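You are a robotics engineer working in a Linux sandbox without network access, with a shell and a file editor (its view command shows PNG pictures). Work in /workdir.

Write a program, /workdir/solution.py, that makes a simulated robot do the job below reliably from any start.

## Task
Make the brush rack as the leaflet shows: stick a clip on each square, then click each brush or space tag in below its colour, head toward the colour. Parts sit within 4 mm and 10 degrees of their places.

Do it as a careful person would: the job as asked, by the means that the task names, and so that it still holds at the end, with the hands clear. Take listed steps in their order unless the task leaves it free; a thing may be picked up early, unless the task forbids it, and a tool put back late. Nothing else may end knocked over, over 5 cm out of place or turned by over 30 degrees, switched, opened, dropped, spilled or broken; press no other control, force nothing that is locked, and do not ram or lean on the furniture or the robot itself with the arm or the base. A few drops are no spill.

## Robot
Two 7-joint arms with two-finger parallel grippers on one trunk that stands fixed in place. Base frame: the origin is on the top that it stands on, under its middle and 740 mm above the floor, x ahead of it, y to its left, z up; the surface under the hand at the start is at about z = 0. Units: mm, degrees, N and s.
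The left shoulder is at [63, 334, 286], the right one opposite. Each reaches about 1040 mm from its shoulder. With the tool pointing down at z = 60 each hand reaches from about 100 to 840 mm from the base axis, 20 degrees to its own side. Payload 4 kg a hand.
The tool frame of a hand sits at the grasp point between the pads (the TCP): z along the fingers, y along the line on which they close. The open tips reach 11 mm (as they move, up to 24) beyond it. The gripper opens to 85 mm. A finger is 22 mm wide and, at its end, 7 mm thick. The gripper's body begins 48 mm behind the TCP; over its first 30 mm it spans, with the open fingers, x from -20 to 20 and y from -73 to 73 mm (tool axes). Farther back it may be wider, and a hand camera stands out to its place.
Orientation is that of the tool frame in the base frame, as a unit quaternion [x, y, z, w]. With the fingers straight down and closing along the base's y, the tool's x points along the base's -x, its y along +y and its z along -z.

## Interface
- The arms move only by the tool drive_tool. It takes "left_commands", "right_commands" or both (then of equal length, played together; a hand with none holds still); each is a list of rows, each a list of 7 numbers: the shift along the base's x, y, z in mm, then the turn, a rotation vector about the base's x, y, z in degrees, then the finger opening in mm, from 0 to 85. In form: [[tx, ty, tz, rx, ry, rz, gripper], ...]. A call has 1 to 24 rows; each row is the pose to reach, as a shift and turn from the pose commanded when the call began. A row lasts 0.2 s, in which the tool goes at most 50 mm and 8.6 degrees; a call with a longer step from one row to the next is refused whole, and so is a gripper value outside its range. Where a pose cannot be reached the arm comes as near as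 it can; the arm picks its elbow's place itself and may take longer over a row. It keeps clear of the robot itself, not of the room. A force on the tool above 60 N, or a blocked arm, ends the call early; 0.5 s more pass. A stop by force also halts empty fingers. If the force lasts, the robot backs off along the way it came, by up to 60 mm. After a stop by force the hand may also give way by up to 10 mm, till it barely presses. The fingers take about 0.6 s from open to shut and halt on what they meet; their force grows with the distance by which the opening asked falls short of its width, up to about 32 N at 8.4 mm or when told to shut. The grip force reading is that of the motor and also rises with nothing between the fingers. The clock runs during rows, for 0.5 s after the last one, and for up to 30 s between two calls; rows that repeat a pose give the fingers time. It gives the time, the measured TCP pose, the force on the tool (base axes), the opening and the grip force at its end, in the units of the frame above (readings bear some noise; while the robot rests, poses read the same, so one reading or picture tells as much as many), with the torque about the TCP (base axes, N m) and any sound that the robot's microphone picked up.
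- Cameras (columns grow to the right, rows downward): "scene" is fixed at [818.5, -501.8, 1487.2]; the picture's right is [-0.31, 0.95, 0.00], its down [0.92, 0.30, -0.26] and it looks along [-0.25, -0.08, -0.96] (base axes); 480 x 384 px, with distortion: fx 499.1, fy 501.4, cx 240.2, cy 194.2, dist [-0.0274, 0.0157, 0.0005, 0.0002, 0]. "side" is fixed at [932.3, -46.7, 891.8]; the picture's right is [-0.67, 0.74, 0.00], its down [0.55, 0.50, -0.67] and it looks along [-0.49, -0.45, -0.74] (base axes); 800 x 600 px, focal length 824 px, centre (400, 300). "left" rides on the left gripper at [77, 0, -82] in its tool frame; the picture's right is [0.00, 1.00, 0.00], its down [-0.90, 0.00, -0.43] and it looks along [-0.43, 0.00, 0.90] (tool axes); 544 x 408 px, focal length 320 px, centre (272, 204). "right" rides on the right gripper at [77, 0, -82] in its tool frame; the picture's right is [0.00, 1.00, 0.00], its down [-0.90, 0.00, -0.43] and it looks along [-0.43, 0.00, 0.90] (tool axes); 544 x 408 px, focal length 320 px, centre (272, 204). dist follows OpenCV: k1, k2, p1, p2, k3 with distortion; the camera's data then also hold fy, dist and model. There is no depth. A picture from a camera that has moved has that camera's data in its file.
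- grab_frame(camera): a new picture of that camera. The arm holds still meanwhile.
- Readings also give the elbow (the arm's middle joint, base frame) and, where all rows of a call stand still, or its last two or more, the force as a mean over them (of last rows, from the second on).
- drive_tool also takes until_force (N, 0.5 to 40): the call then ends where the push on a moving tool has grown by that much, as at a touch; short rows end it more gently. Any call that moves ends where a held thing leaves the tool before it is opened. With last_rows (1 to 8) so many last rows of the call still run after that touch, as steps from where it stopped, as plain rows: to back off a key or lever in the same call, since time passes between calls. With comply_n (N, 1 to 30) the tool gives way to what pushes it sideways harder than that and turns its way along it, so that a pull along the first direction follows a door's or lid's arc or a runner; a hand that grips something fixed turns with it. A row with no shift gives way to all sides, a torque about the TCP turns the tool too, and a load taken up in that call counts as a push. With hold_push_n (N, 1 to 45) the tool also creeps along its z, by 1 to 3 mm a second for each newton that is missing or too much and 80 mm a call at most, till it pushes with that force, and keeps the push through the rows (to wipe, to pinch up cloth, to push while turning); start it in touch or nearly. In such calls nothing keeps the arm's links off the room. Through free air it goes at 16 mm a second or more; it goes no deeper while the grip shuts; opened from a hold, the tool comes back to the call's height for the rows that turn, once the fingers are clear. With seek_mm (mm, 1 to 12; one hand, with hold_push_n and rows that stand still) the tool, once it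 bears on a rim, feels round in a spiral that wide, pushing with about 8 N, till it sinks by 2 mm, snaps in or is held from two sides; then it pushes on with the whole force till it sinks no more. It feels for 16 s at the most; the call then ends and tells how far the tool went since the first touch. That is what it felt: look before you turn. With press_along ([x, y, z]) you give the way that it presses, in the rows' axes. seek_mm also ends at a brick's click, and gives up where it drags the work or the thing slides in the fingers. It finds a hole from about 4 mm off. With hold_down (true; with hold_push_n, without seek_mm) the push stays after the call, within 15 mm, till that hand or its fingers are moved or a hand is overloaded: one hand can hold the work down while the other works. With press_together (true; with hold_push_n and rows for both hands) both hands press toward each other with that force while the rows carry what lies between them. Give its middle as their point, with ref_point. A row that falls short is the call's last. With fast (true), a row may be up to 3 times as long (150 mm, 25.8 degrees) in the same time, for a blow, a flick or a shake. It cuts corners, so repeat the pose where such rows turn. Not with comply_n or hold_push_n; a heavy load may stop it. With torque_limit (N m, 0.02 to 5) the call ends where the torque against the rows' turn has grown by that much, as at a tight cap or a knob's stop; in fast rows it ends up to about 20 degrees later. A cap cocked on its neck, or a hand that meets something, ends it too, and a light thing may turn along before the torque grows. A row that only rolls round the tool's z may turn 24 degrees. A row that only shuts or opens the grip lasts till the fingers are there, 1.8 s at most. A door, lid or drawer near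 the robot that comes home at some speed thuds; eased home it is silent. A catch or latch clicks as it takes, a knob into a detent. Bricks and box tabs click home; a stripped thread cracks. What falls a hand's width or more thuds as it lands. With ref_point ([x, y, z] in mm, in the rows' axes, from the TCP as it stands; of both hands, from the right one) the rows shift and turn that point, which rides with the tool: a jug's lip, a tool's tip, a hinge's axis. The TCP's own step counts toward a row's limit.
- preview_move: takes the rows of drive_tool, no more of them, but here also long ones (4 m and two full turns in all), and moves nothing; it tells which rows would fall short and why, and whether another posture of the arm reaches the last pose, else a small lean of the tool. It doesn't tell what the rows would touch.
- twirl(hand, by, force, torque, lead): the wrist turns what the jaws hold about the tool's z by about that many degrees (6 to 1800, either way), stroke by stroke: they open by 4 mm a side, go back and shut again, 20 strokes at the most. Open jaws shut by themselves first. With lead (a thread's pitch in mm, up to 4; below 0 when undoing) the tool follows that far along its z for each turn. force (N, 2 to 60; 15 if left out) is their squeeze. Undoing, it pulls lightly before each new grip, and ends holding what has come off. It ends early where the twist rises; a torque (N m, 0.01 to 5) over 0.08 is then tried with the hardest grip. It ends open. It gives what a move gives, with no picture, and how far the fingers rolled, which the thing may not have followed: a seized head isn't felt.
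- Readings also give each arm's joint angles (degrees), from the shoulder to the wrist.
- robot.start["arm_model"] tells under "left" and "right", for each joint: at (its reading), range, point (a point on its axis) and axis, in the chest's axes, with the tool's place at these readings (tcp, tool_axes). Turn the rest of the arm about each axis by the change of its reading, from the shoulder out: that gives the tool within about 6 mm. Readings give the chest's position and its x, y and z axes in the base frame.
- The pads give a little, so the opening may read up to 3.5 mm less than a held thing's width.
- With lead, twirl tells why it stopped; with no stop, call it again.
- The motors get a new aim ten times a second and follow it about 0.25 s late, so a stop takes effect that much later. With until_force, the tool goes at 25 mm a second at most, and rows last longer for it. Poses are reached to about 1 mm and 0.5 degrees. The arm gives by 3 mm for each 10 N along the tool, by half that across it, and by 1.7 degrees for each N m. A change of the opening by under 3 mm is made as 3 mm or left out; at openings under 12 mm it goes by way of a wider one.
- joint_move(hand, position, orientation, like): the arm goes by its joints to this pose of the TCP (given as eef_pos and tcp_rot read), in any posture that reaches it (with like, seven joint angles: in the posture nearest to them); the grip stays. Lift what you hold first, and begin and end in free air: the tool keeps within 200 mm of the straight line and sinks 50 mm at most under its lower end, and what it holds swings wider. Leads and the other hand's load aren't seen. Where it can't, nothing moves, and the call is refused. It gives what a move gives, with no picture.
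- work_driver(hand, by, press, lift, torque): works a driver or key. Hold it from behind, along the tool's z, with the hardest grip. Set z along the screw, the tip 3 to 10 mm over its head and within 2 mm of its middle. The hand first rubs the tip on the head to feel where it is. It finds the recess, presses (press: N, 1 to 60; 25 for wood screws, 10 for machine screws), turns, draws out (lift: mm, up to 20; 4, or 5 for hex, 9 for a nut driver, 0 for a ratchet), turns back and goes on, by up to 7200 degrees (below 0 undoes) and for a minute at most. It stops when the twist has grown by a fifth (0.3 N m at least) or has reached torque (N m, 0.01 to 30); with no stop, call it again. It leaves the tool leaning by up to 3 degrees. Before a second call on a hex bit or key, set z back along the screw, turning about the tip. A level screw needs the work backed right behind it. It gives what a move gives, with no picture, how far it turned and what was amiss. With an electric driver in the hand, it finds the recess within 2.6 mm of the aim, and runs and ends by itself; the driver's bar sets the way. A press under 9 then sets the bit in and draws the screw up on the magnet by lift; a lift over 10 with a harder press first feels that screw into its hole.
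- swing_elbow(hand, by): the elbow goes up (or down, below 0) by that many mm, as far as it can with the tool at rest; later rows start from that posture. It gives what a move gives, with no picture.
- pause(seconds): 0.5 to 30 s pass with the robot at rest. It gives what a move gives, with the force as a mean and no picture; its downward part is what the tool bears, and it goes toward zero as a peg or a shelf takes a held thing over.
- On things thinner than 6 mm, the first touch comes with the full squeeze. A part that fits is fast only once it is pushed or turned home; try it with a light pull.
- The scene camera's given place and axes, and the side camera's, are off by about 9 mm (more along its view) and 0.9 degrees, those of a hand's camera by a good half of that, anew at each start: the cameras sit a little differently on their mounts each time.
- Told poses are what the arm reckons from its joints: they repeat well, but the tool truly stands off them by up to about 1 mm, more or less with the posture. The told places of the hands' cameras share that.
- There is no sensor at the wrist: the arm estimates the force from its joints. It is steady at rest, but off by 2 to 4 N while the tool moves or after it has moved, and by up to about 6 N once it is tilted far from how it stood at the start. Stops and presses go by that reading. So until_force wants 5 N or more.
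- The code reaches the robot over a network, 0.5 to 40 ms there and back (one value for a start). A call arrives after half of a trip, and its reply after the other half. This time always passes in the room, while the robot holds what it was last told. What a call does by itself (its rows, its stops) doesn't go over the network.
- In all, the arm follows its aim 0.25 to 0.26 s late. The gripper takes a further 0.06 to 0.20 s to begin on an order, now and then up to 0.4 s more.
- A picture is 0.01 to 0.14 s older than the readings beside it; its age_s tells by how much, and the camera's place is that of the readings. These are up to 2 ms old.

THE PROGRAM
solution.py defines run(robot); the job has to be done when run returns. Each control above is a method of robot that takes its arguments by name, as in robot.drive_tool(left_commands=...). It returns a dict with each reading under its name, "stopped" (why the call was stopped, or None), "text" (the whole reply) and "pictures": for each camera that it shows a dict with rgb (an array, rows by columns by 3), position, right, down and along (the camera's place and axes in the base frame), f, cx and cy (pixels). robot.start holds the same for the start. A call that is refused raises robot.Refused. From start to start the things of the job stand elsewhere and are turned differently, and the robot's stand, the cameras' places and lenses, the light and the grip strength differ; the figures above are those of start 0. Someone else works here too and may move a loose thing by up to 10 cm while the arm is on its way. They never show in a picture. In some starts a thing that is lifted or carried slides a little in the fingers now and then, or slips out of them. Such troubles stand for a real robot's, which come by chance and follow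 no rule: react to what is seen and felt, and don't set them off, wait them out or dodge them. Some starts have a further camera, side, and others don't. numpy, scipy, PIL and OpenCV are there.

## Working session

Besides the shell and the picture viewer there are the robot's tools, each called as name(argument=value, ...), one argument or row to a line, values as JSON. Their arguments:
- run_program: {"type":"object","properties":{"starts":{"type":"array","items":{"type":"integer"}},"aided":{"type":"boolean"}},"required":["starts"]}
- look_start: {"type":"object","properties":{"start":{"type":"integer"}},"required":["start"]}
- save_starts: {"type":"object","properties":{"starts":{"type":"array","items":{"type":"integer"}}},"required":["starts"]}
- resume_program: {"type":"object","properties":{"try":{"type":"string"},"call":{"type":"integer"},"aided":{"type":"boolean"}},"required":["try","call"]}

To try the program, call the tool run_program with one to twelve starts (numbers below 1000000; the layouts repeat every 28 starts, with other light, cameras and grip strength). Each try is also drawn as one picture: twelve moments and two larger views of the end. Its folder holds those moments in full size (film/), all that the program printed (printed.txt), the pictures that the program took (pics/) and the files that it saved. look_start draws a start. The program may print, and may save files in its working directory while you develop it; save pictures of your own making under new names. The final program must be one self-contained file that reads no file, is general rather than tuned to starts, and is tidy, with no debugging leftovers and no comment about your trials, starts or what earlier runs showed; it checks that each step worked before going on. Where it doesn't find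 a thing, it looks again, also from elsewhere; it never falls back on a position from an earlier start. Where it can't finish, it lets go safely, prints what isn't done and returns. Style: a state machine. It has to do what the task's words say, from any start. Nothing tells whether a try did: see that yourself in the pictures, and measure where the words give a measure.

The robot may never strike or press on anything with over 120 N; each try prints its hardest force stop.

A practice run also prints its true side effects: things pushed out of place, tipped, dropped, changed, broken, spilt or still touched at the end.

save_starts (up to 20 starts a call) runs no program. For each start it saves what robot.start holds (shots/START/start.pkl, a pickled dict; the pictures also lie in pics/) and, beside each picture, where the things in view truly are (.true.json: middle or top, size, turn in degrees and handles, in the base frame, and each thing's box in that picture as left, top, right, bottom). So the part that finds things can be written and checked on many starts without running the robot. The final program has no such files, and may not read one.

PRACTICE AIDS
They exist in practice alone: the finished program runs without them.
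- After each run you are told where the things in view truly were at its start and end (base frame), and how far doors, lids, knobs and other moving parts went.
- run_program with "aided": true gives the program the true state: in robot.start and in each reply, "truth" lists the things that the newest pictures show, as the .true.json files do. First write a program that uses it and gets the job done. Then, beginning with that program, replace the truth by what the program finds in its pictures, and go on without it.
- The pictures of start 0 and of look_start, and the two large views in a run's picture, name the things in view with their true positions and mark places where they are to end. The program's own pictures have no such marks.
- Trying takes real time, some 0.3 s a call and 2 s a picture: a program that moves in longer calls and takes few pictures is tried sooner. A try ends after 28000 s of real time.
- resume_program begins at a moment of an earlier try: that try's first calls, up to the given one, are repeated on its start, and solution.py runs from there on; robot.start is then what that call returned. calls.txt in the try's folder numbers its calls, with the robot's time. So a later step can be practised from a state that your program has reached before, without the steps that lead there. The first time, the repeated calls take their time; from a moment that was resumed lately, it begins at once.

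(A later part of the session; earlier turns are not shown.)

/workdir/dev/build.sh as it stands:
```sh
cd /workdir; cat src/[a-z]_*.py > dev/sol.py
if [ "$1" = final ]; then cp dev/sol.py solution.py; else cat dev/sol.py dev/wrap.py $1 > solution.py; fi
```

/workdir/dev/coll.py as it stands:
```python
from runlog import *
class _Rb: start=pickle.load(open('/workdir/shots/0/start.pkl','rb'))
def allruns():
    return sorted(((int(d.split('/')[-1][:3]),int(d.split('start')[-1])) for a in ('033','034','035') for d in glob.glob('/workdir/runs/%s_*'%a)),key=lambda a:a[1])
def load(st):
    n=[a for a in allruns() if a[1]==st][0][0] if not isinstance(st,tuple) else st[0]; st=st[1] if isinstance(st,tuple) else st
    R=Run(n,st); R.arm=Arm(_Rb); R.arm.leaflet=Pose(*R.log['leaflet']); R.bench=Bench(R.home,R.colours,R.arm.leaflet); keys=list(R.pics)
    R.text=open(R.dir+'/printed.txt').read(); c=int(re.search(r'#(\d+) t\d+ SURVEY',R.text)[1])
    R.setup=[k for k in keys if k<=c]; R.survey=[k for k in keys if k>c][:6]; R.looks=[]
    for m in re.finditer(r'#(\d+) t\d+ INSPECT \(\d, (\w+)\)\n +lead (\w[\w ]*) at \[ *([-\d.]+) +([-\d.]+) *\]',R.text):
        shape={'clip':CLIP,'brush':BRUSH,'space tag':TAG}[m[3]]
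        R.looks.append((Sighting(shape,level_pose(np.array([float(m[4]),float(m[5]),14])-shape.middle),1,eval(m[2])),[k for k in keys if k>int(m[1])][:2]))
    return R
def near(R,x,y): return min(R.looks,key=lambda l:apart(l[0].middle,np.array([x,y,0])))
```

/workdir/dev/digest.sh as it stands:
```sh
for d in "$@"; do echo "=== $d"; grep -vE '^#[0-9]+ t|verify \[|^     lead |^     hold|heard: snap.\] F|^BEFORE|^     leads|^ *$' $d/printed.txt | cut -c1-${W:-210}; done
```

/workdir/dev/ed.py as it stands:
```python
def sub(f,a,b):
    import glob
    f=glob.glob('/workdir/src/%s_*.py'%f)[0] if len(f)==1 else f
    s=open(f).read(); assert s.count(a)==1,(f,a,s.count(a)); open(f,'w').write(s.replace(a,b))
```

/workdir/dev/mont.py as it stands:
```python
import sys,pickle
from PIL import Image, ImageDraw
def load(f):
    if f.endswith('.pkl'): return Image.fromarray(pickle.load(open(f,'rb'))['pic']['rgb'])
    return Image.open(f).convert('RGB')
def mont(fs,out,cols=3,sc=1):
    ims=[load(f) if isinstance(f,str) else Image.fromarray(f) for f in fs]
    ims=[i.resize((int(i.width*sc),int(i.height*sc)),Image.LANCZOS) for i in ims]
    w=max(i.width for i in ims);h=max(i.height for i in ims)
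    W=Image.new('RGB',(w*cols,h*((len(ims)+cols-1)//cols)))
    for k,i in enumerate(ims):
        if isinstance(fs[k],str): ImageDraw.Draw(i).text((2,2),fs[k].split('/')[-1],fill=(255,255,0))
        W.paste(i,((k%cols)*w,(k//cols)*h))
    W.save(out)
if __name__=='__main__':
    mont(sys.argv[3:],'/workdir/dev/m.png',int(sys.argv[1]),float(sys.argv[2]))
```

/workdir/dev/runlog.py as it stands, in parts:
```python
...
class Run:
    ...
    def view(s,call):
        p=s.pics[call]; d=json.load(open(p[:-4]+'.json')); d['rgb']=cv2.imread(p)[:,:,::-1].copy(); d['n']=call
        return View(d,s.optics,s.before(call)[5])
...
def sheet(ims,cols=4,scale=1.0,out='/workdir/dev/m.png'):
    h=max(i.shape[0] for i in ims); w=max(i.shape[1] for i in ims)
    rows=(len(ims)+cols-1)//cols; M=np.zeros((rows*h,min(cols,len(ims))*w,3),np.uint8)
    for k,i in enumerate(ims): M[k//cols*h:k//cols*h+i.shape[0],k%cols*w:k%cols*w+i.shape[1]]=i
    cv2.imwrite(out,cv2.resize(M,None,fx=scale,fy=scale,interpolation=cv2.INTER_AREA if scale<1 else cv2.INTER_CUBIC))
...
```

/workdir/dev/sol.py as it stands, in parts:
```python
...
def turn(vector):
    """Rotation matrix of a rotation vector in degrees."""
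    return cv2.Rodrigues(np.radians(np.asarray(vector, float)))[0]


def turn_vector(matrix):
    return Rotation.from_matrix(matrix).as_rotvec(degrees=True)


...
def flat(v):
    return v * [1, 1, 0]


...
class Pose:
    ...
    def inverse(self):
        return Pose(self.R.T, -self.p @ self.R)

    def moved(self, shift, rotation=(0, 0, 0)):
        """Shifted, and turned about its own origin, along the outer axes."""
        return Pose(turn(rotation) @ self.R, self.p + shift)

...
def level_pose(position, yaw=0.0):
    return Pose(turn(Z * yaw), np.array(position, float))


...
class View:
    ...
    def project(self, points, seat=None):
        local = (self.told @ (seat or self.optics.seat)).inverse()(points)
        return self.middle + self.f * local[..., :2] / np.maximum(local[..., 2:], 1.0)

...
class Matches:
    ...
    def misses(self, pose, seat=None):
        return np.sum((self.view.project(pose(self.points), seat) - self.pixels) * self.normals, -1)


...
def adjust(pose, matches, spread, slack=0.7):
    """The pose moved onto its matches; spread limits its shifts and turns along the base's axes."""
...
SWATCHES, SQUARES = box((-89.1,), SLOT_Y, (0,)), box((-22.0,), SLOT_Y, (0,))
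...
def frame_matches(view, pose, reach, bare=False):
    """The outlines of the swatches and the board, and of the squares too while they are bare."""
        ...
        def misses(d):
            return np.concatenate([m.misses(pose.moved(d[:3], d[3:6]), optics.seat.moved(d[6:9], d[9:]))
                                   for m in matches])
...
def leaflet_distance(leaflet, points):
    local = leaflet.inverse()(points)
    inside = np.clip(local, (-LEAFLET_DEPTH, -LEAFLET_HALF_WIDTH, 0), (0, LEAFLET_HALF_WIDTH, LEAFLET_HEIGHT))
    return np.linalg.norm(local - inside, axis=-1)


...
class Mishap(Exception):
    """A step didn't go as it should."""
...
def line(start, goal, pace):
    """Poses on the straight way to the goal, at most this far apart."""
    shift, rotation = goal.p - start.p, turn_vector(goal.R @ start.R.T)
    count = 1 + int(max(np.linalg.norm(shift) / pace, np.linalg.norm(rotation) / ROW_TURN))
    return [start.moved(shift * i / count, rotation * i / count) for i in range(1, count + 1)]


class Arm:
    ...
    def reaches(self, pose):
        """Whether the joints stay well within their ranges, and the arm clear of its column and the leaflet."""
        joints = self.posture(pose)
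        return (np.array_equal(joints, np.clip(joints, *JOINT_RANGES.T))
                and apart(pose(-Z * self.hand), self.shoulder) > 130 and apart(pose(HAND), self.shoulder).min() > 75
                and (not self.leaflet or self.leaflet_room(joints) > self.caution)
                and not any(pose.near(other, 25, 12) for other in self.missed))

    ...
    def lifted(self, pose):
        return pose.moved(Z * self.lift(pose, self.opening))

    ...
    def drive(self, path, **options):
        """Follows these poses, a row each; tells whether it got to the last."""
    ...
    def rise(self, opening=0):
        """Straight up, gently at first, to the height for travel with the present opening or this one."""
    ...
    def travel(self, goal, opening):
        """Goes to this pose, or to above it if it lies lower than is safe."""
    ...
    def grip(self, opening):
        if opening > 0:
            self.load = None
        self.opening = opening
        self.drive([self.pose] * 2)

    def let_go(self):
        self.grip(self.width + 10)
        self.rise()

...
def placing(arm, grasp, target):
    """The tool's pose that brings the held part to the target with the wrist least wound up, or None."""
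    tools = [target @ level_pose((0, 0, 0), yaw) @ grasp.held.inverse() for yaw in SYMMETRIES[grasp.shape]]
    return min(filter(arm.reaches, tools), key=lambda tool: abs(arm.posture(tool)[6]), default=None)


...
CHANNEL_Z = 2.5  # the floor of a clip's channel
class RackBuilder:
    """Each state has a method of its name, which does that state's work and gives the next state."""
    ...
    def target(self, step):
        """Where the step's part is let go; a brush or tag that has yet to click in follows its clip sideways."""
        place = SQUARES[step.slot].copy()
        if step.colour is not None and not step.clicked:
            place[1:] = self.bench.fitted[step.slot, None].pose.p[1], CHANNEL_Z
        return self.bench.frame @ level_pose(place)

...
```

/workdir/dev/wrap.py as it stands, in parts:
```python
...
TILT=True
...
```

View /workdir/dev/m.png

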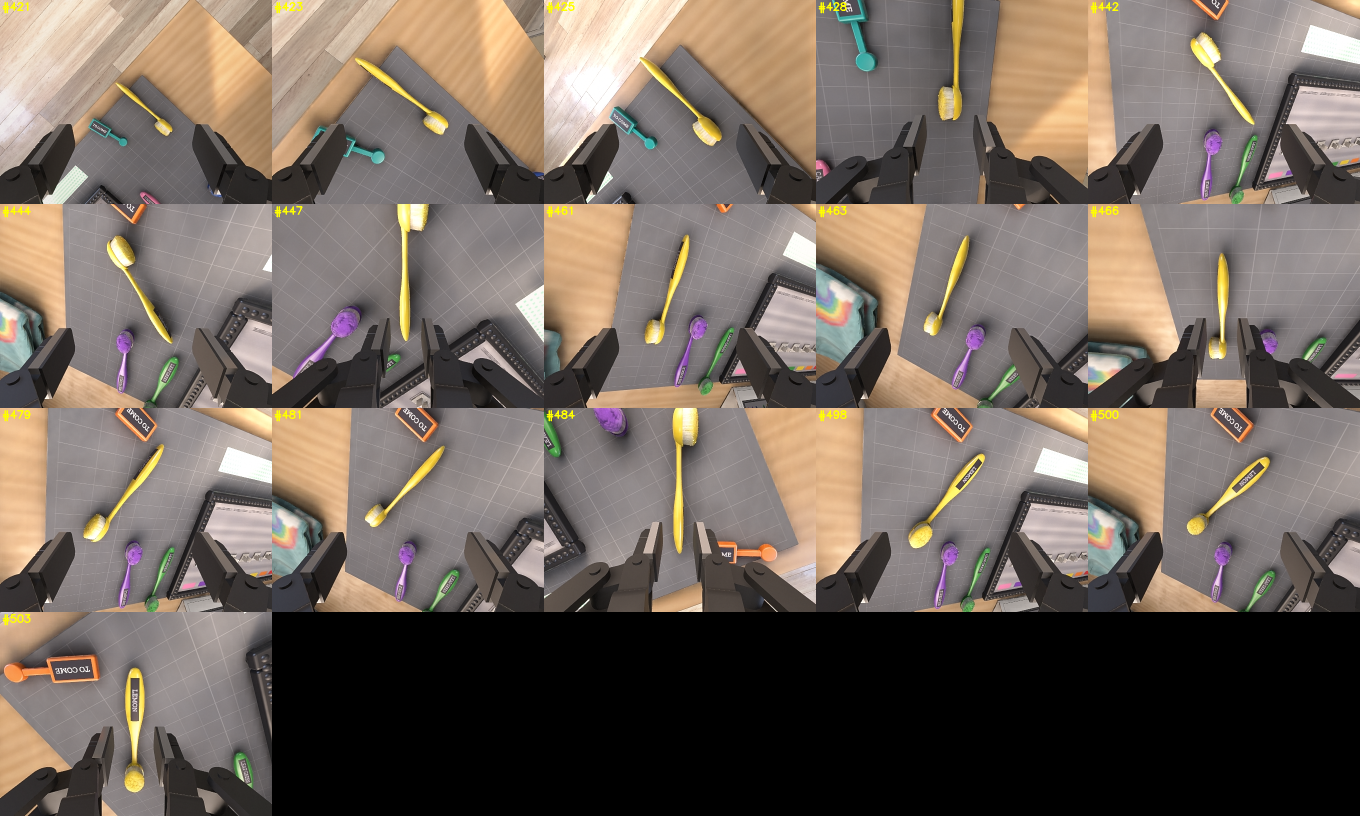

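```bash
cd /workdir/dev; cat > p3.py <<'EOF'
from ed import sub
sub('d','''        cores = [(upper(np.linspace(Z * 50, Z * self.upper_arm, 24) - Y * 20), 51),
''','''        along = np.linspace(50, self.upper_arm, 24)
        cores = [(upper(along[:, None] * Z - Y * 20), np.interp(along, (90, 150), (51, 62))),
''')
sub('d','min(leaflet_distance(self.leaflet, points).min() - radius for','min(np.min(leaflet_distance(self.leaflet, points) - radius) for')
sub('d','''    def let_go(self):
        self.grip(self.width + 10)
        self.rise()
''','''    def let_go(self):
        """Opens and rises; a finger that lies under the part is first drawn out flat, so as not to tip it."""
        self.grip(self.width + 10)
        if abs(self.pose.R[2, 1]) > 0.3:
            self.drive(line(self.pose, self.pose.moved(self.pose.R @ Z * (-30, -30, -10)), 3))
        self.rise()
''')
sub('g','''        """Where the step's part is let go; a brush or tag that has yet to click in follows its clip sideways."""
        place = SQUARES[step.slot].copy()
        if step.colour is not None and not step.clicked:
            place[1:] = self.bench.fitted[step.slot, None].pose.p[1], CHANNEL_Z
        return self.bench.frame @ level_pose(place)
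''','''        """Where the step's part is let go."""
        in_channel = step.colour is not None and not step.clicked
        return self.bench.frame @ level_pose(SQUARES[step.slot] + Z * CHANNEL_Z * in_channel)
''')
EOF
python p3.py; cat > e_stress.py <<'EOF'
_init=RackBuilder.__init__; _place=RackBuilder.place
def _init2(self,robot):
    _init(self,robot); self.rng=np.random.default_rng(int(robot.start['pictures']['right']['rgb'].sum())); self.drops={}
    lo=[0,1,3,1][self.rng.integers(4)]
    self.steps=[s for s in self.steps if lo<=s.slot<lo+4]
def _place2(self):
    arm,rng=self.arm,self.rng
    if self.drops.get(self.step.key,0)<(1 if self.step.colour is None else 2):
        self.drops[self.step.key]=self.drops.get(self.step.key,0)+1
        goal=arm.lifted(placing(arm,self.plan,self.target(self.step)))
        for _ in range(50):
            t=min(rng.uniform(0.4,1.1),1); lean=rng.choice([0,0,30,70])
            pose=arm.pose.moved((goal.p-arm.pose.p)*t+flat(rng.normal(0,8,3)),turn_vector(goal.R@arm.pose.R.T)*t)
            ax=(pose@self.plan.held).R@(X if self.step.colour is not None else turn(Z*rng.uniform(0,360))@X)
            pose=arm.lifted(pose.moved(-Z*20,ax*lean*rng.choice([-1,1])))
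            if arm.reaches(pose) and self.bench.home.inverse()(pose.p)[0]<170: break
        else: return _place(self)
        arm.travel(pose,0); arm.grip(arm.width+25); arm.drive([arm.pose]*3); arm.grip(0)
        raise Mishap('INJECTED drop lean %d at %s'%(lean,self.bench.frame.inverse()(pose.p)[:2]))
    return _place(self)
RackBuilder.__init__=_init2; RackBuilder.place=_place2; TILT=False
_j0=_judge
_judge=lambda rel:_j0([r for r in rel if abs(r[2])<119 and -1<=r[1]<=8 and r[4]>20.5])
EOF
sh build.sh e_stress.py; OMP_NUM_THREADS=1 OPENBLAS_NUM_THREADS=1 python t5.py 8 4 21 20
```

```text
== 8 0.68 0.66 0.63 0.58 0.41 0.41 0.41 0.41 F0.25 F0.20 F0.19 F0.19 F0.17 F0.17 F0.16 F0.14
   clip [ 655. -603.   11.] tilt 26 s 0.48 h1 lean 15 j [-27.  54.   0.  76.  -9.  37.  28.] askew [ 0. -2.] bite 3.8 -> tilt 6 berth True 4.9s
   LOST space tag [ 612.7 -846.    14. ]
   brush [ 597. -939.   16.] tilt 1 s 0.87 h1 lean 21 j [-59.  75.   0.  27. -18.  67.  74.] askew [ 1. -4.] bite 7.1 -> tilt 0 berth True 2.3s
== 4 0.73 0.70 0.64 0.64 0.58 0.54 0.47 0.43
== 21 0.68 0.68 0.66 0.54 0.53 0.53 0.50 0.44 F0.24 F0.18 F0.17
   brush [  531. -1033.    14.] tilt 0 s 0.86 h1 lean 20 j [-50.  73.   0.  31.  13.  60. -40.] askew [ 0. -0.] bite 6.3 -> tilt 0 berth True 1.4s
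   space tag [  375. -1089.    12.] tilt 18 s 0.82 h1 lean 41 j [-80.  67.   0.  60. -54.  35.  71.] askew [-16. -25.] bite 6.4 -> tilt 0 berth True 0.9s
   brush [  200. -1096.    11.] tilt 168 s 0.89 h0 lean 30 j [-84.  66.   0.  53. -24.  35.  55.] askew [ 3. -5.] bite 3.6 -> tilt 135 berth True 4.4s
== 20 0.64 0.61 0.48 0.46 0.41 0.41 0.34 0.29 F0.27 F0.20 F0.19 F0.18
   clip [ 558. -357.   11.] tilt 18 s 0.44 h1 lean 18 j [ -3.  56.   0.  72.   0.  70. -34.] askew [0. 1.] bite 4.5 -> tilt 0 berth True 6.6s
   brush [  262. -1073.    14.] tilt 33 s 0.86 h4 lean 21 j [-82.  68.   0.  44. -11.  50.  16.] askew [ 0. -1.] bite 5.4 -> tilt 8 berth True 2.0scat: e_stress.py: No such file or directory
```

run_program(
  starts=[0,1,2,3,6,7,9,21],
  aided=true,
)

```text
start 0: the program ran to its end; ended at 1183 s after 793 calls; force stops 0; side effects: none; picture: runs/037_start0/film.png
truly, at the start (base frame, mm): beaded brush frame middle [332.0, -650.0, 15.0], turned 90.0 degrees; adhesive brush clip middle [491.0, -943.0, 15.0], turned 127.0 degrees; adhesive brush clip middle [413.0, -893.0, 15.0], turned -115.0 degrees; adhesive brush clip middle [527.0, -585.0, 15.0], turned 73.0 degrees; adhesive brush clip middle [540.0, -808.0, 15.0], turned 171.0 degrees; adhesive brush clip middle [544.0, -870.0, 15.0], turned 155.0 degrees; adhesive brush clip middle [498.0, -875.0, 15.0], turned -105.0 degrees; adhesive brush clip middle [500.0, -530.0, 15.0], turned 90.0 degrees; adhesive brush clip middle [417.0, -409.0, 15.0], turned -58.0 degrees; ink brush middle [434.0, -226.0, 18.0], turned 164.0 degrees; space tag middle [528.0, -396.0, 14.0], turned -94.0 degrees; ink brush middle [248.0, -1049.0, 20.0], turned 69.0 degrees; ink brush middle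 [419.0, -345.0, 20.0], turned 94.0 degrees; space tag middle [447.0, -973.0, 14.0], turned 176.0 degrees; ink brush middle [410.0, -1084.0, 17.0], turned 104.0 degrees; ink brush middle [242.0, -230.0, 19.0], turned 96.0 degrees
truly, at the end (base frame, mm): beaded brush frame middle [332.0, -651.0, 15.0], turned 90.0 degrees; adhesive brush clip middle [310.0, -629.0, 24.0], turned 90.0 degrees; adhesive brush clip middle [310.0, -808.0, 24.0], turned -89.0 degrees; adhesive brush clip middle [310.0, -538.0, 24.0], turned 90.0 degrees; adhesive brush clip middle [310.0, -584.0, 24.0], turned 90.0 degrees; adhesive brush clip middle [309.0, -717.0, 24.0], turned 90.0 degrees; adhesive brush clip middle [310.0, -764.0, 24.0], turned -90.0 degrees; adhesive brush clip middle [310.0, -493.0, 24.0], turned 90.0 degrees; adhesive brush clip middle [310.0, -673.0, 24.0], turned -90.0 degrees; ink brush middle [327.0, -808.0, 29.0], turned 90.0 degrees; space tag middle [323.0, -764.0, 23.0], turned 91.0 degrees; ink brush middle [327.0, -717.0, 29.0], turned 90.0 degrees; ink brush middle [328.0, -674.0, 29.0], turned 90.0 degrees; space tag middle [323.0, -629.0, 23.0], turned 91.0 degrees; ink brush middle [328.0, -584.0, 29.0], turned 89.0 degrees; ink brush middle [328.0, -539.0, 29.0], turned 90.0 degrees

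start 1: the program ran to its end; ended at 2240 s after 1131 calls; force stops 0; side effects: none; picture: runs/037_start1/film.png
truly, at the start (base frame, mm): beaded brush frame middle [332.0, -650.0, 15.0], turned 90.0 degrees; adhesive brush clip middle [558.0, -900.0, 11.0], turned -141.0 degrees; adhesive brush clip middle [541.0, -565.0, 15.0], turned -22.0 degrees; adhesive brush clip middle [519.0, -435.0, 15.0], turned -175.0 degrees; adhesive brush clip middle [559.0, -854.0, 11.0], turned -161.0 degrees; adhesive brush clip middle [477.0, -875.0, 15.0], turned -10.0 degrees; adhesive brush clip middle [507.0, -657.0, 15.0], turned 21.0 degrees; adhesive brush clip middle [500.0, -530.0, 15.0], turned 90.0 degrees; adhesive brush clip middle [405.0, -228.0, 15.0], turned -136.0 degrees; ink brush middle [290.0, -274.0, 20.0], turned 91.0 degrees; space tag middle [508.0, -299.0, 14.0], turned 128.0 degrees; ink brush middle [314.0, -961.0, 20.0], turned 88.0 degrees; ink brush middle [310.0, -401.0, 20.0], turned 88.0 degrees; space tag middle [464.0, -1003.0, 14.0], turned 56.0 degrees; ink brush middle [353.0, -1084.0, 16.0], turned 71.0 degrees; ink brush middle [305.0, -339.0, 20.0], turned 92.0 degrees
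truly, at the end (base frame, mm): beaded brush frame middle [335.0, -650.0, 15.0], turned 90.0 degrees; adhesive brush clip middle [312.0, -582.0, 24.0], turned 91.0 degrees; adhesive brush clip middle [313.0, -672.0, 24.0], turned -89.0 degrees; adhesive brush clip middle [313.0, -718.0, 24.0], turned 90.0 degrees; adhesive brush clip middle [313.0, -628.0, 24.0], turned 91.0 degrees; adhesive brush clip middle [315.0, -808.0, 24.0], turned -88.0 degrees; adhesive brush clip middle [313.0, -537.0, 24.0], turned -90.0 degrees; adhesive brush clip middle [312.0, -493.0, 24.0], turned 90.0 degrees; adhesive brush clip middle [314.0, -762.0, 24.0], turned 91.0 degrees; ink brush middle [333.0, -808.0, 29.0], turned 90.0 degrees; space tag middle [327.0, -762.0, 23.0], turned 91.0 degrees; ink brush middle [331.0, -717.0, 29.0], turned 90.0 degrees; ink brush middle [331.0, -672.0, 29.0], turned 90.0 degrees; space tag middle [392.0, -370.0, 14.0], turned -165.0 degrees; ink brush middle [330.0, -582.0, 29.0], turned 90.0 degrees; ink brush middle [330.0, -537.0, 29.0], turned 91.0 degrees

start 2: the program ran to its end; ended at 1231 s after 791 calls; force stops 0; side effects: none; picture: runs/037_start2/film.png
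truly, at the start (base frame, mm): beaded brush frame middle [332.0, -650.0, 15.0], turned 90.0 degrees; adhesive brush clip middle [535.0, -616.0, 15.0], turned 86.0 degrees; adhesive brush clip middle [459.0, -1031.0, 15.0], turned -124.0 degrees; adhesive brush clip middle [528.0, -687.0, 15.0], turned -175.0 degrees; adhesive brush clip middle [496.0, -538.0, 15.0], turned 108.0 degrees; adhesive brush clip middle [482.0, -768.0, 15.0], turned 98.0 degrees; adhesive brush clip middle [495.0, -826.0, 15.0], turned -155.0 degrees; adhesive brush clip middle [483.0, -433.0, 15.0], turned -54.0 degrees; adhesive brush clip middle [454.0, -375.0, 15.0], turned 99.0 degrees; ink brush middle [240.0, -228.0, 20.0], turned -95.0 degrees; space tag middle [563.0, -291.0, 6.0], turned -3.0 degrees; ink brush middle [339.0, -1083.0, 17.0], turned -107.0 degrees; ink brush middle [310.0, -401.0, 20.0], turned 88.0 degrees; space tag middle [522.0, -942.0, 14.0], turned -28.0 degrees; ink brush middle [234.0, -975.0, 18.0], turned 74.0 degrees; ink brush middle [305.0, -339.0, 20.0], turned 92.0 degrees
truly, at the end (base frame, mm): beaded brush frame middle [332.0, -651.0, 15.0], turned 90.0 degrees; adhesive brush clip middle [309.0, -673.0, 24.0], turned 90.0 degrees; adhesive brush clip middle [310.0, -809.0, 24.0], turned -89.0 degrees; adhesive brush clip middle [310.0, -584.0, 24.0], turned 90.0 degrees; adhesive brush clip middle [310.0, -493.0, 24.0], turned 90.0 degrees; adhesive brush clip middle [310.0, -629.0, 24.0], turned 90.0 degrees; adhesive brush clip middle [310.0, -539.0, 24.0], turned 90.0 degrees; adhesive brush clip middle [309.0, -719.0, 24.0], turned -90.0 degrees; adhesive brush clip middle [309.0, -764.0, 24.0], turned 91.0 degrees; ink brush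 middle [328.0, -809.0, 29.0], turned 90.0 degrees; space tag middle [323.0, -764.0, 23.0], turned 90.0 degrees; ink brush middle [327.0, -719.0, 29.0], turned 90.0 degrees; ink brush middle [327.0, -673.0, 29.0], turned 90.0 degrees; space tag middle [323.0, -629.0, 23.0], turned 90.0 degrees; ink brush middle [327.0, -584.0, 29.0], turned 90.0 degrees; ink brush middle [327.0, -538.0, 29.0], turned 94.0 degrees

start 3: the program ran to its end; ended at 1311 s after 823 calls; force stops 0; side effects: none; picture: runs/037_start3/film.png
truly, at the start (base frame, mm): beaded brush frame middle [327.0, -663.0, 15.0], turned 89.0 degrees; adhesive brush clip middle [504.0, -577.0, 15.0], turned 21.0 degrees; adhesive brush clip middle [545.0, -979.0, 11.0], turned 64.0 degrees; adhesive brush clip middle [524.0, -703.0, 15.0], turned 60.0 degrees; adhesive brush clip middle [548.0, -807.0, 11.0], turned -5.0 degrees; adhesive brush clip middle [490.0, -852.0, 15.0], turned -8.0 degrees; adhesive brush clip middle [542.0, -325.0, 15.0], turned 10.0 degrees; adhesive brush clip middle [457.0, -411.0, 15.0], turned 83.0 degrees; adhesive brush clip middle [500.0, -301.0, 15.0], turned 59.0 degrees; ink brush middle [269.0, -261.0, 20.0], turned -110.0 degrees; space tag middle [411.0, -233.0, 14.0], turned 22.0 degrees; ink brush middle [357.0, -1084.0, 20.0], turned 85.0 degrees; ink brush middle [327.0, -403.0, 20.0], turned 89.0 degrees; space tag middle [453.0, -923.0, 14.0], turned 70.0 degrees; ink brush middle [405.0, -1022.0, 20.0], turned -106.0 degrees; ink brush middle [306.0, -352.0, 20.0], turned 91.0 degrees
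truly, at the end (base frame, mm): beaded brush frame middle [329.0, -663.0, 15.0], turned 89.0 degrees; adhesive brush clip middle [310.0, -506.0, 24.0], turned -91.0 degrees; adhesive brush clip middle [307.0, -686.0, 24.0], turned 89.0 degrees; adhesive brush clip middle [308.0, -641.0, 24.0], turned 89.0 degrees; adhesive brush clip middle [308.0, -595.0, 24.0], turned -91.0 degrees; adhesive brush clip middle [309.0, -551.0, 24.0], turned -91.0 degrees; adhesive brush clip middle [306.0, -731.0, 24.0], turned -91.0 degrees; adhesive brush clip middle [305.0, -776.0, 24.0], turned 88.0 degrees; adhesive brush clip middle [305.0, -822.0, 24.0], turned -91.0 degrees; ink brush middle [323.0, -822.0, 29.0], turned 90.0 degrees; space tag middle [318.0, -776.0, 23.0], turned 89.0 degrees; ink brush middle [324.0, -731.0, 29.0], turned 88.0 degrees; ink brush middle [324.0, -686.0, 29.0], turned 89.0 degrees; space tag middle [321.0, -642.0, 23.0], turned 89.0 degrees; ink brush middle [326.0, -596.0, 29.0], turned 88.0 degrees; ink brush middle [327.0, -551.0, 29.0], turned 88.0 degrees

start 6: the program ran to its end; ended at 1286 s after 800 calls; force stops 0; side effects: none; picture: runs/037_start6/film.png
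truly, at the start (base frame, mm): beaded brush frame middle [332.0, -650.0, 15.0], turned 90.0 degrees; adhesive brush clip middle [408.0, -891.0, 15.0], turned -28.0 degrees; adhesive brush clip middle [411.0, -1006.0, 15.0], turned 13.0 degrees; adhesive brush clip middle [550.0, -600.0, 13.0], turned 100.0 degrees; adhesive brush clip middle [556.0, -863.0, 11.0], turned -44.0 degrees; adhesive brush clip middle [544.0, -816.0, 15.0], turned -140.0 degrees; adhesive brush clip middle [502.0, -466.0, 15.0], turned 37.0 degrees; adhesive brush clip middle [419.0, -421.0, 15.0], turned 103.0 degrees; adhesive brush clip middle [494.0, -365.0, 15.0], turned 100.0 degrees; ink brush middle [363.0, -233.0, 20.0], turned -81.0 degrees; space tag middle [534.0, -264.0, 14.0], turned -35.0 degrees; ink brush middle [225.0, -1087.0, 12.0], turned 83.0 degrees; ink brush middle [265.0, -386.0, 20.0], turned 87.0 degrees; space tag middle [502.0, -1013.0, 14.0], turned 99.0 degrees; ink brush middle [193.0, -960.0, 12.0], turned 2.0 degrees; ink brush middle [305.0, -339.0, 20.0], turned 92.0 degrees
truly, at the end (base frame, mm): beaded brush frame middle [333.0, -650.0, 15.0], turned 90.0 degrees; adhesive brush clip middle [310.0, -764.0, 24.0], turned -90.0 degrees; adhesive brush clip middle [310.0, -719.0, 24.0], turned -90.0 degrees; adhesive brush clip middle [312.0, -538.0, 24.0], turned 90.0 degrees; adhesive brush clip middle [310.0, -583.0, 24.0], turned -90.0 degrees; adhesive brush clip middle [311.0, -629.0, 24.0], turned 90.0 degrees; adhesive brush clip middle [311.0, -494.0, 24.0], turned -91.0 degrees; adhesive brush clip middle [311.0, -672.0, 24.0], turned 90.0 degrees; adhesive brush clip middle [311.0, -807.0, 24.0], turned 90.0 degrees; ink brush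 middle [329.0, -807.0, 29.0], turned 90.0 degrees; space tag middle [324.0, -763.0, 23.0], turned 92.0 degrees; ink brush middle [328.0, -719.0, 29.0], turned 90.0 degrees; ink brush middle [328.0, -672.0, 29.0], turned 89.0 degrees; space tag middle [324.0, -629.0, 23.0], turned 91.0 degrees; ink brush middle [328.0, -583.0, 29.0], turned 90.0 degrees; ink brush middle [329.0, -538.0, 29.0], turned 89.0 degrees

start 7: the program ran to its end; ended at 1368 s after 866 calls; force stops 0; side effects: none; picture: runs/037_start7/film.png
truly, at the start (base frame, mm): beaded brush frame middle [326.0, -643.0, 15.0], turned 90.0 degrees; adhesive brush clip middle [328.0, -1083.0, 11.0], turned -109.0 degrees; adhesive brush clip middle [454.0, -931.0, 15.0], turned 166.0 degrees; adhesive brush clip middle [532.0, -876.0, 15.0], turned 110.0 degrees; adhesive brush clip middle [546.0, -768.0, 13.0], turned 146.0 degrees; adhesive brush clip middle [519.0, -615.0, 15.0], turned -170.0 degrees; adhesive brush clip middle [487.0, -673.0, 15.0], turned 139.0 degrees; adhesive brush clip middle [449.0, -289.0, 15.0], turned 7.0 degrees; adhesive brush clip middle [480.0, -719.0, 15.0], turned 91.0 degrees; ink brush middle [397.0, -227.0, 20.0], turned -88.0 degrees; space tag middle [508.0, -548.0, 14.0], turned 76.0 degrees; ink brush middle [381.0, -1099.0, 16.0], turned -7.0 degrees; ink brush middle [303.0, -393.0, 20.0], turned 88.0 degrees; space tag middle [440.0, -1022.0, 14.0], turned 10.0 degrees; ink brush middle [236.0, -1057.0, 18.0], turned 136.0 degrees; ink brush middle [298.0, -332.0, 20.0], turned 92.0 degrees
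truly, at the end (base frame, mm): beaded brush frame middle [325.0, -643.0, 15.0], turned 90.0 degrees; adhesive brush clip middle [303.0, -621.0, 24.0], turned 90.0 degrees; adhesive brush clip middle [304.0, -800.0, 24.0], turned 90.0 degrees; adhesive brush clip middle [302.0, -710.0, 24.0], turned 90.0 degrees; adhesive brush clip middle [303.0, -665.0, 24.0], turned 90.0 degrees; adhesive brush clip middle [303.0, -576.0, 24.0], turned 90.0 degrees; adhesive brush clip middle [302.0, -486.0, 24.0], turned 90.0 degrees; adhesive brush clip middle [304.0, -756.0, 24.0], turned -90.0 degrees; adhesive brush clip middle [302.0, -531.0, 24.0], turned 90.0 degrees; ink brush middle [321.0, -800.0, 29.0], turned 90.0 degrees; space tag middle [317.0, -756.0, 23.0], turned 90.0 degrees; ink brush middle [320.0, -710.0, 29.0], turned 89.0 degrees; ink brush middle [321.0, -665.0, 29.0], turned 90.0 degrees; space tag middle [316.0, -621.0, 23.0], turned 91.0 degrees; ink brush middle [321.0, -576.0, 29.0], turned 90.0 degrees; ink brush middle [320.0, -531.0, 29.0], turned 90.0 degrees

start 9: the program ran to its end; ended at 1403 s after 855 calls; force stops 0; side effects: none; picture: runs/037_start9/film.png
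truly, at the start (base frame, mm): beaded brush frame middle [332.0, -600.0, 15.0], turned 90.0 degrees; adhesive brush clip middle [481.0, -579.0, 15.0], turned -26.0 degrees; adhesive brush clip middle [536.0, -890.0, 15.0], turned -136.0 degrees; adhesive brush clip middle [544.0, -582.0, 15.0], turned -29.0 degrees; adhesive brush clip middle [556.0, -622.0, 11.0], turned -80.0 degrees; adhesive brush clip middle [557.0, -481.0, 11.0], turned -70.0 degrees; adhesive brush clip middle [517.0, -314.0, 15.0], turned 51.0 degrees; adhesive brush clip middle [469.0, -282.0, 15.0], turned -7.0 degrees; adhesive brush clip middle [507.0, -370.0, 15.0], turned 84.0 degrees; ink brush middle [315.0, -231.0, 20.0], turned 87.0 degrees; space tag middle [515.0, -229.0, 14.0], turned -100.0 degrees; ink brush middle [315.0, -911.0, 20.0], turned 88.0 degrees; ink brush middle [310.0, -351.0, 20.0], turned 88.0 degrees; space tag middle [510.0, -964.0, 14.0], turned -87.0 degrees; ink brush middle [289.0, -1025.0, 17.0], turned -137.0 degrees; ink brush middle [305.0, -289.0, 20.0], turned 92.0 degrees
truly, at the end (base frame, mm): beaded brush frame middle [334.0, -600.0, 15.0], turned 90.0 degrees; adhesive brush clip middle [312.0, -443.0, 24.0], turned -89.0 degrees; adhesive brush clip middle [312.0, -533.0, 24.0], turned -90.0 degrees; adhesive brush clip middle [312.0, -623.0, 24.0], turned -90.0 degrees; adhesive brush clip middle [312.0, -488.0, 24.0], turned 90.0 degrees; adhesive brush clip middle [312.0, -577.0, 24.0], turned 90.0 degrees; adhesive brush clip middle [312.0, -668.0, 24.0], turned -90.0 degrees; adhesive brush clip middle [312.0, -758.0, 24.0], turned -90.0 degrees; adhesive brush clip middle [312.0, -713.0, 24.0], turned -90.0 degrees; ink brush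 middle [329.0, -758.0, 29.0], turned 90.0 degrees; space tag middle [325.0, -712.0, 23.0], turned 90.0 degrees; ink brush middle [330.0, -668.0, 29.0], turned 90.0 degrees; ink brush middle [330.0, -623.0, 29.0], turned 90.0 degrees; space tag middle [325.0, -578.0, 23.0], turned 89.0 degrees; ink brush middle [330.0, -533.0, 29.0], turned 91.0 degrees; ink brush middle [330.0, -488.0, 29.0], turned 90.0 degrees

start 21: the program ran to its end; ended at 1423 s after 872 calls; force stops 0; side effects: none; picture: runs/037_start21/film.png
truly, at the start (base frame, mm): beaded brush frame middle [330.0, -651.0, 15.0], turned 91.0 degrees; adhesive brush clip middle [452.0, -902.0, 15.0], turned 89.0 degrees; adhesive brush clip middle [557.0, -662.0, 11.0], turned 164.0 degrees; adhesive brush clip middle [480.0, -521.0, 15.0], turned 123.0 degrees; adhesive brush clip middle [425.0, -415.0, 15.0], turned 150.0 degrees; adhesive brush clip middle [480.0, -843.0, 15.0], turned 163.0 degrees; adhesive brush clip middle [505.0, -425.0, 15.0], turned 143.0 degrees; adhesive brush clip middle [530.0, -588.0, 15.0], turned -16.0 degrees; adhesive brush clip middle [549.0, -437.0, 12.0], turned -21.0 degrees; ink brush middle [316.0, -287.0, 20.0], turned -80.0 degrees; space tag middle [463.0, -310.0, 14.0], turned 140.0 degrees; ink brush middle [384.0, -948.0, 20.0], turned -96.0 degrees; ink brush middle [305.0, -402.0, 20.0], turned 89.0 degrees; space tag middle [374.0, -1089.0, 11.0], turned 74.0 degrees; ink brush middle [200.0, -1095.0, 6.0], turned -139.0 degrees; ink brush middle [300.0, -341.0, 20.0], turned 93.0 degrees
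truly, at the end (base frame, mm): beaded brush frame middle [331.0, -651.0, 15.0], turned 91.0 degrees; adhesive brush clip middle [312.0, -808.0, 24.0], turned 91.0 degrees; adhesive brush clip middle [307.0, -494.0, 24.0], turned 90.0 degrees; adhesive brush clip middle [308.0, -540.0, 24.0], turned 91.0 degrees; adhesive brush clip middle [310.0, -765.0, 24.0], turned 91.0 degrees; adhesive brush clip middle [310.0, -675.0, 24.0], turned 91.0 degrees; adhesive brush clip middle [310.0, -719.0, 24.0], turned 91.0 degrees; adhesive brush clip middle [308.0, -584.0, 24.0], turned -89.0 degrees; adhesive brush clip middle [309.0, -630.0, 24.0], turned -89.0 degrees; ink brush middle [330.0, -808.0, 29.0], turned 90.0 degrees; space tag middle [323.0, -765.0, 23.0], turned 92.0 degrees; ink brush middle [327.0, -719.0, 29.0], turned 91.0 degrees; ink brush middle [327.0, -674.0, 29.0], turned 92.0 degrees; space tag middle [322.0, -629.0, 23.0], turned 92.0 degrees; ink brush middle [326.0, -584.0, 29.0], turned 91.0 degrees; ink brush middle [325.0, -539.0, 29.0], turned 91.0 degrees
```

```bash
cd /workdir; sh dev/digest.sh runs/037_* | grep -v "^SPENT" | uniq -c | cut -c1-200 | head -90; grep -A30 -m1 "INSPECT (4, 4)" runs/037_start1/printed.txt | cut -c1-230
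```

```text
      1 === runs/037_start0
      1 The rack is complete.
      1 SUMMARY calls 774 sim 1148 s real 1340 s mishaps 0 fitted 16
      1 AUDIT before n=15 bad=[]
      1 AUDIT after n=15 bad=[]
      1 === runs/037_start1
      1      #247 ["stopped in row 16 (right hand): the force on the tool changed by as much as was asked; the commanded pose now lies on the row's line, as far along as the tool got"] F [0.8, 0.1, 0.
      1 grasp, the brush or tag of square 5: the part isn't where it was
     14 place, the brush or tag of square 5: the frame isn't where it was
      1 Not done: the brush or tag of square 5
      1 SUMMARY calls 1112 sim 2206 s real 2499 s mishaps 15 fitted 15
      1 AUDIT before n=15 bad=[('tag', 10, 59.0, -11.5, 14.0, 105.0, 0)]
      1 AUDIT after n=15 bad=[('tag', 10, 57.0, -12.5, 14.0, 105.0, 0)]
      1 === runs/037_start2
      1 The rack is complete.
      1 SUMMARY calls 772 sim 1197 s real 1388 s mishaps 0 fitted 16
      1 AUDIT before n=15 bad=[]
      1 AUDIT after n=15 bad=[]
      1 === runs/037_start21
      1      #314 ["stopped in row 16 (right hand): the force on the tool changed by as much as was asked; the commanded pose now lies on the row's line, as far along as the tool got"] F [-1.4, 0.0, 0
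      1      #701 ["stopped in row 14 (right hand): the force on the tool changed by as much as was asked; the commanded pose now lies on the row's line, as far along as the tool got"] F [-1.2, -0.6, 
      1 The rack is complete.
      1 SUMMARY calls 853 sim 1389 s real 1601 s mishaps 0 fitted 16
      1 AUDIT before n=15 bad=[]
      1 AUDIT after n=15 bad=[]
      1 === runs/037_start3
      1      #239 SLID [-11.5  -3.3  47. ] tilt 24 -> 24 w 0.0
      1      #239 ['stopped in row 5 (right hand): the held thing left the tool; the commanded pose is now the measured one'] F [0.2, 0.1, -1.4] w 0.0 [551.2, -807.7, 84.1]
      1 grasp, the clip of square 6: the part slipped out of the fingers
      1      #533 SLID [-36.7   3.5  45.7] tilt 0 -> 1 w 16.5
      1      #534 ['stopped (right hand): the held thing left the tool; the commanded pose is now the measured one'] F [-0.9, -0.2, -2.2] w 0.0 [377.7, -1015.8, 88.3]
      1 set_aside, the brush or tag of square 6: the part slipped out of the fingers
      1 The rack is complete.
      1 SUMMARY calls 804 sim 1277 s real 1521 s mishaps 2 fitted 16
      1 AUDIT before n=15 bad=[]
      1 AUDIT after n=15 bad=[]
      1 === runs/037_start6
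      1      #242 ["stopped in row 16 (right hand): the force on the tool changed by as much as was asked; the commanded pose now lies on the row's line, as far along as the tool got"] F [0.7, -1.5, 0
      1 The rack is complete.
      1 SUMMARY calls 781 sim 1252 s real 1439 s mishaps 0 fitted 16
      1 AUDIT before n=15 bad=[]
      1 AUDIT after n=15 bad=[]
      1 === runs/037_start7
      1      #150 SLID [-2.7  0.2 28. ] tilt 0 -> 0 w 0.0
      1      #150 ['stopped in row 6 (right hand): the held thing left the tool; the commanded pose is now the measured one'] F [0.0, -0.6, -0.1] w 0.0 [385.4, -893.8, 64.8]
      1 set_aside, the clip of square 3: the part slipped out of the fingers
      1      #199 ['stopped in row 2 (right hand): the held thing left the tool; the commanded pose is now the measured one'] F [-2.2, 1.1, 0.7] w 0.0 [327.3, -1085.3, 38.3]
      1 grasp, the clip of square 4: the fingers didn't close on the part as they should
      1      #574 SLID [-0.1  0.3 -0.2] tilt 14 -> 17 w 18.3
      1      #576 SLID [-34.9  34.1  50.4] tilt 17 -> 90 w 0.0
      1      #576 ['stopped (right hand): the held thing left the tool; the commanded pose is now the measured one'] F [-1.9, -0.6, 0.7] w 0.0 [440.3, -367.3, 88.9]
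      1 set_aside, the brush or tag of square 6: the part slipped out of the fingers
      1 The rack is complete.
      1 SUMMARY calls 847 sim 1334 s real 1617 s mishaps 3 fitted 16
      1 AUDIT before n=15 bad=[]
      1 AUDIT after n=15 bad=[]
      1 === runs/037_start9
      1 grasp, the brush or tag of square 8: the fingers didn't close on the part as they should
      1 The rack is complete.
      1 SUMMARY calls 836 sim 1368 s real 1569 s mishaps 1 fitted 16
      1 AUDIT before n=15 bad=[]
      1 AUDIT after n=15 bad=[]
#677 t1016 INSPECT (4, 4)
     lead space tag at [  464.9 -1002.5] head -35 tilt 0 z 8.0 s 0.88 -> space tag at [  464.4 -1002.6] head -34 tilt 0 z 8.0 s 0.80 | true tag [464.0, -1003.0, 14.0] yaw 56.0 tilt 0
#682 t1024 GRASP (4, 4)
     hold 0 rough [-62.  74.   0.  31. -11.  58.  32.] room 23 lean 20 askew [0. 0.] w 22.0 pred [  464.3 -1002.5    66.1] 0 | true tag [465.0, -1003.0, 66.0] yaw 56.0 tilt 0
#688 t1034 SET_ASIDE (4, 4)
#692 t1044 INSPECT (4, 4)
     lead space tag at [ 352.8 -909.2] head -30 tilt 0 z 8.0 s 1.00 -> space tag at [ 353.  -908.9] head -30 tilt 0 z 8.0 s 0.69 | true tag [353.0, -909.0, 14.0] yaw 60.0 tilt 0
#697 t1052 GRASP (4, 4)
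     hold 0 direct [-62.  64.   0.  50.   0.  66.  33.] room 28 lean 0 askew [ 0. -0.] w 34.8 pred [ 353.  -908.9   63.4] 0 | true tag [353.0, -909.0, 14.0] yaw 60.0 tilt 0
grasp, the brush or tag of square 5: the part isn't where it was
#700 t1055 RECOVER (4, 4)
#703 t1059 INSPECT (4, 4)
     lead space tag at [ 352.7 -908.8] head -30 tilt 0 z 8.0 s 0.84 -> space tag at [ 353.1 -908.8] head -30 tilt 0 z 8.0 s 0.69 | true tag [353.0, -909.0, 14.0] yaw 60.0 tilt 0
#707 t1064 GRASP (4, 4)
     hold 0 direct [ -62.   64.    0.   50.   -0.   66. -147.] room 28 lean 0 askew [0. 0.] w 22.0 pred [ 353.4 -908.9   66. ] 0 | true tag [353.0, -908.0, 66.0] yaw 60.0 tilt 1
#713 t1082 PLACE (4, 4)
place, the brush or tag of square 5: the frame isn't where it was
#725 t1126 RECOVER (4, 4)
#725 t1126 SET_ASIDE (4, 4)
#730 t1138 INSPECT (4, 4)
     lead space tag at [ 391.8 -369.1] head 105 tilt 0 z 8.0 s 1.00 -> space tag at [ 392.  -368.7] head 105 tilt 0 z 8.0 s 0.79 | true tag [392.0, -369.0, 14.0] yaw -165.0 tilt 0
#735 t1147 GRASP (4, 4)
     hold 0 direct [ -3.  32.   0. 129.   0.  19. -72.] room 69 lean 0 askew [0. 0.] w 22.0 pred [ 392.2 -369.2   66.1] 0 | true tag [392.0, -370.0, 66.0] yaw -165.0 tilt 0
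#741 t1162 PLACE (4, 4)
place, the brush or tag of square 5: the frame isn't where it was
#753 t1207 RECOVER (4, 4)
#753 t1207 SET_ASIDE (4, 4)
#758 t1219 INSPECT (4, 4)
     lead space tag at [ 391.8 -369.1] head 105 tilt 0 z 8.0 s 1.00 -> space tag at [ 391.7 -368.8] head 105 tilt 0 z 8.0 s 0.78 | true tag [392.0, -370.0, 14.0] yaw -165.0 tilt 0
#763 t1228 GRASP (4, 4)
     hold 0 direct [ -3.  32.   0. 129.   0.  19. -72.] room 69 lean 0 askew [0. 0.] w 22.0 pred [ 391.8 -369.    66.1] 0 | true tag [392.0, -370.0, 66.0] yaw -165.0 tilt 0
```

```bash
cd /workdir/dev; cat > t9.py <<'EOF'
from runlog import *
R=Run(37,1); ims=[]
for k in [k for k in R.pics if 713<k<726][:4]+[700]:
    v=R.view(k); pose=R.frame
    for reach in (7,4,2): pose=adjust(pose,frame_matches(v,pose,reach),(1,1,0,0,0,0.5))
    M=frame_matches(v,pose,3); im=cv2.resize(v.picture['rgb'][:,:,::-1].copy(),None,fx=1.5,fy=1.5)
    print(k,pose.p-R.frame.p,[(len(m.points),np.mean((abs(m.misses(pose))<1.5)&(m.weights>0.35)).round(2)) for m in M])
    for m in M:
        ok=(abs(m.misses(pose))<1.5)&(m.weights>0.35)
        for (u,w),o in zip(v.project(pose(m.points))*1.5,ok): cv2.circle(im,(int(u),int(w)),2,(0,255,0) if o else (0,0,255),-1)
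    ims.append(im)
sheet([ims[0],ims[-1]],2,0.85)
EOF
python t9.py
```

```text
715 [-1.07 -0.2   0.  ] [(9, np.float64(1.0))]
717 [-0.96  0.24  0.  ] [(116, np.float64(0.75)), (106, np.float64(0.94))]
719 [-0.82 -0.12  0.  ] [(9, np.float64(1.0))]
721 [-0.85 -0.    0.  ] [(116, np.float64(0.73)), (106, np.float64(0.94))]
700 [-0.36  2.54  0.  ] [(18, np.float64(1.0))]
```

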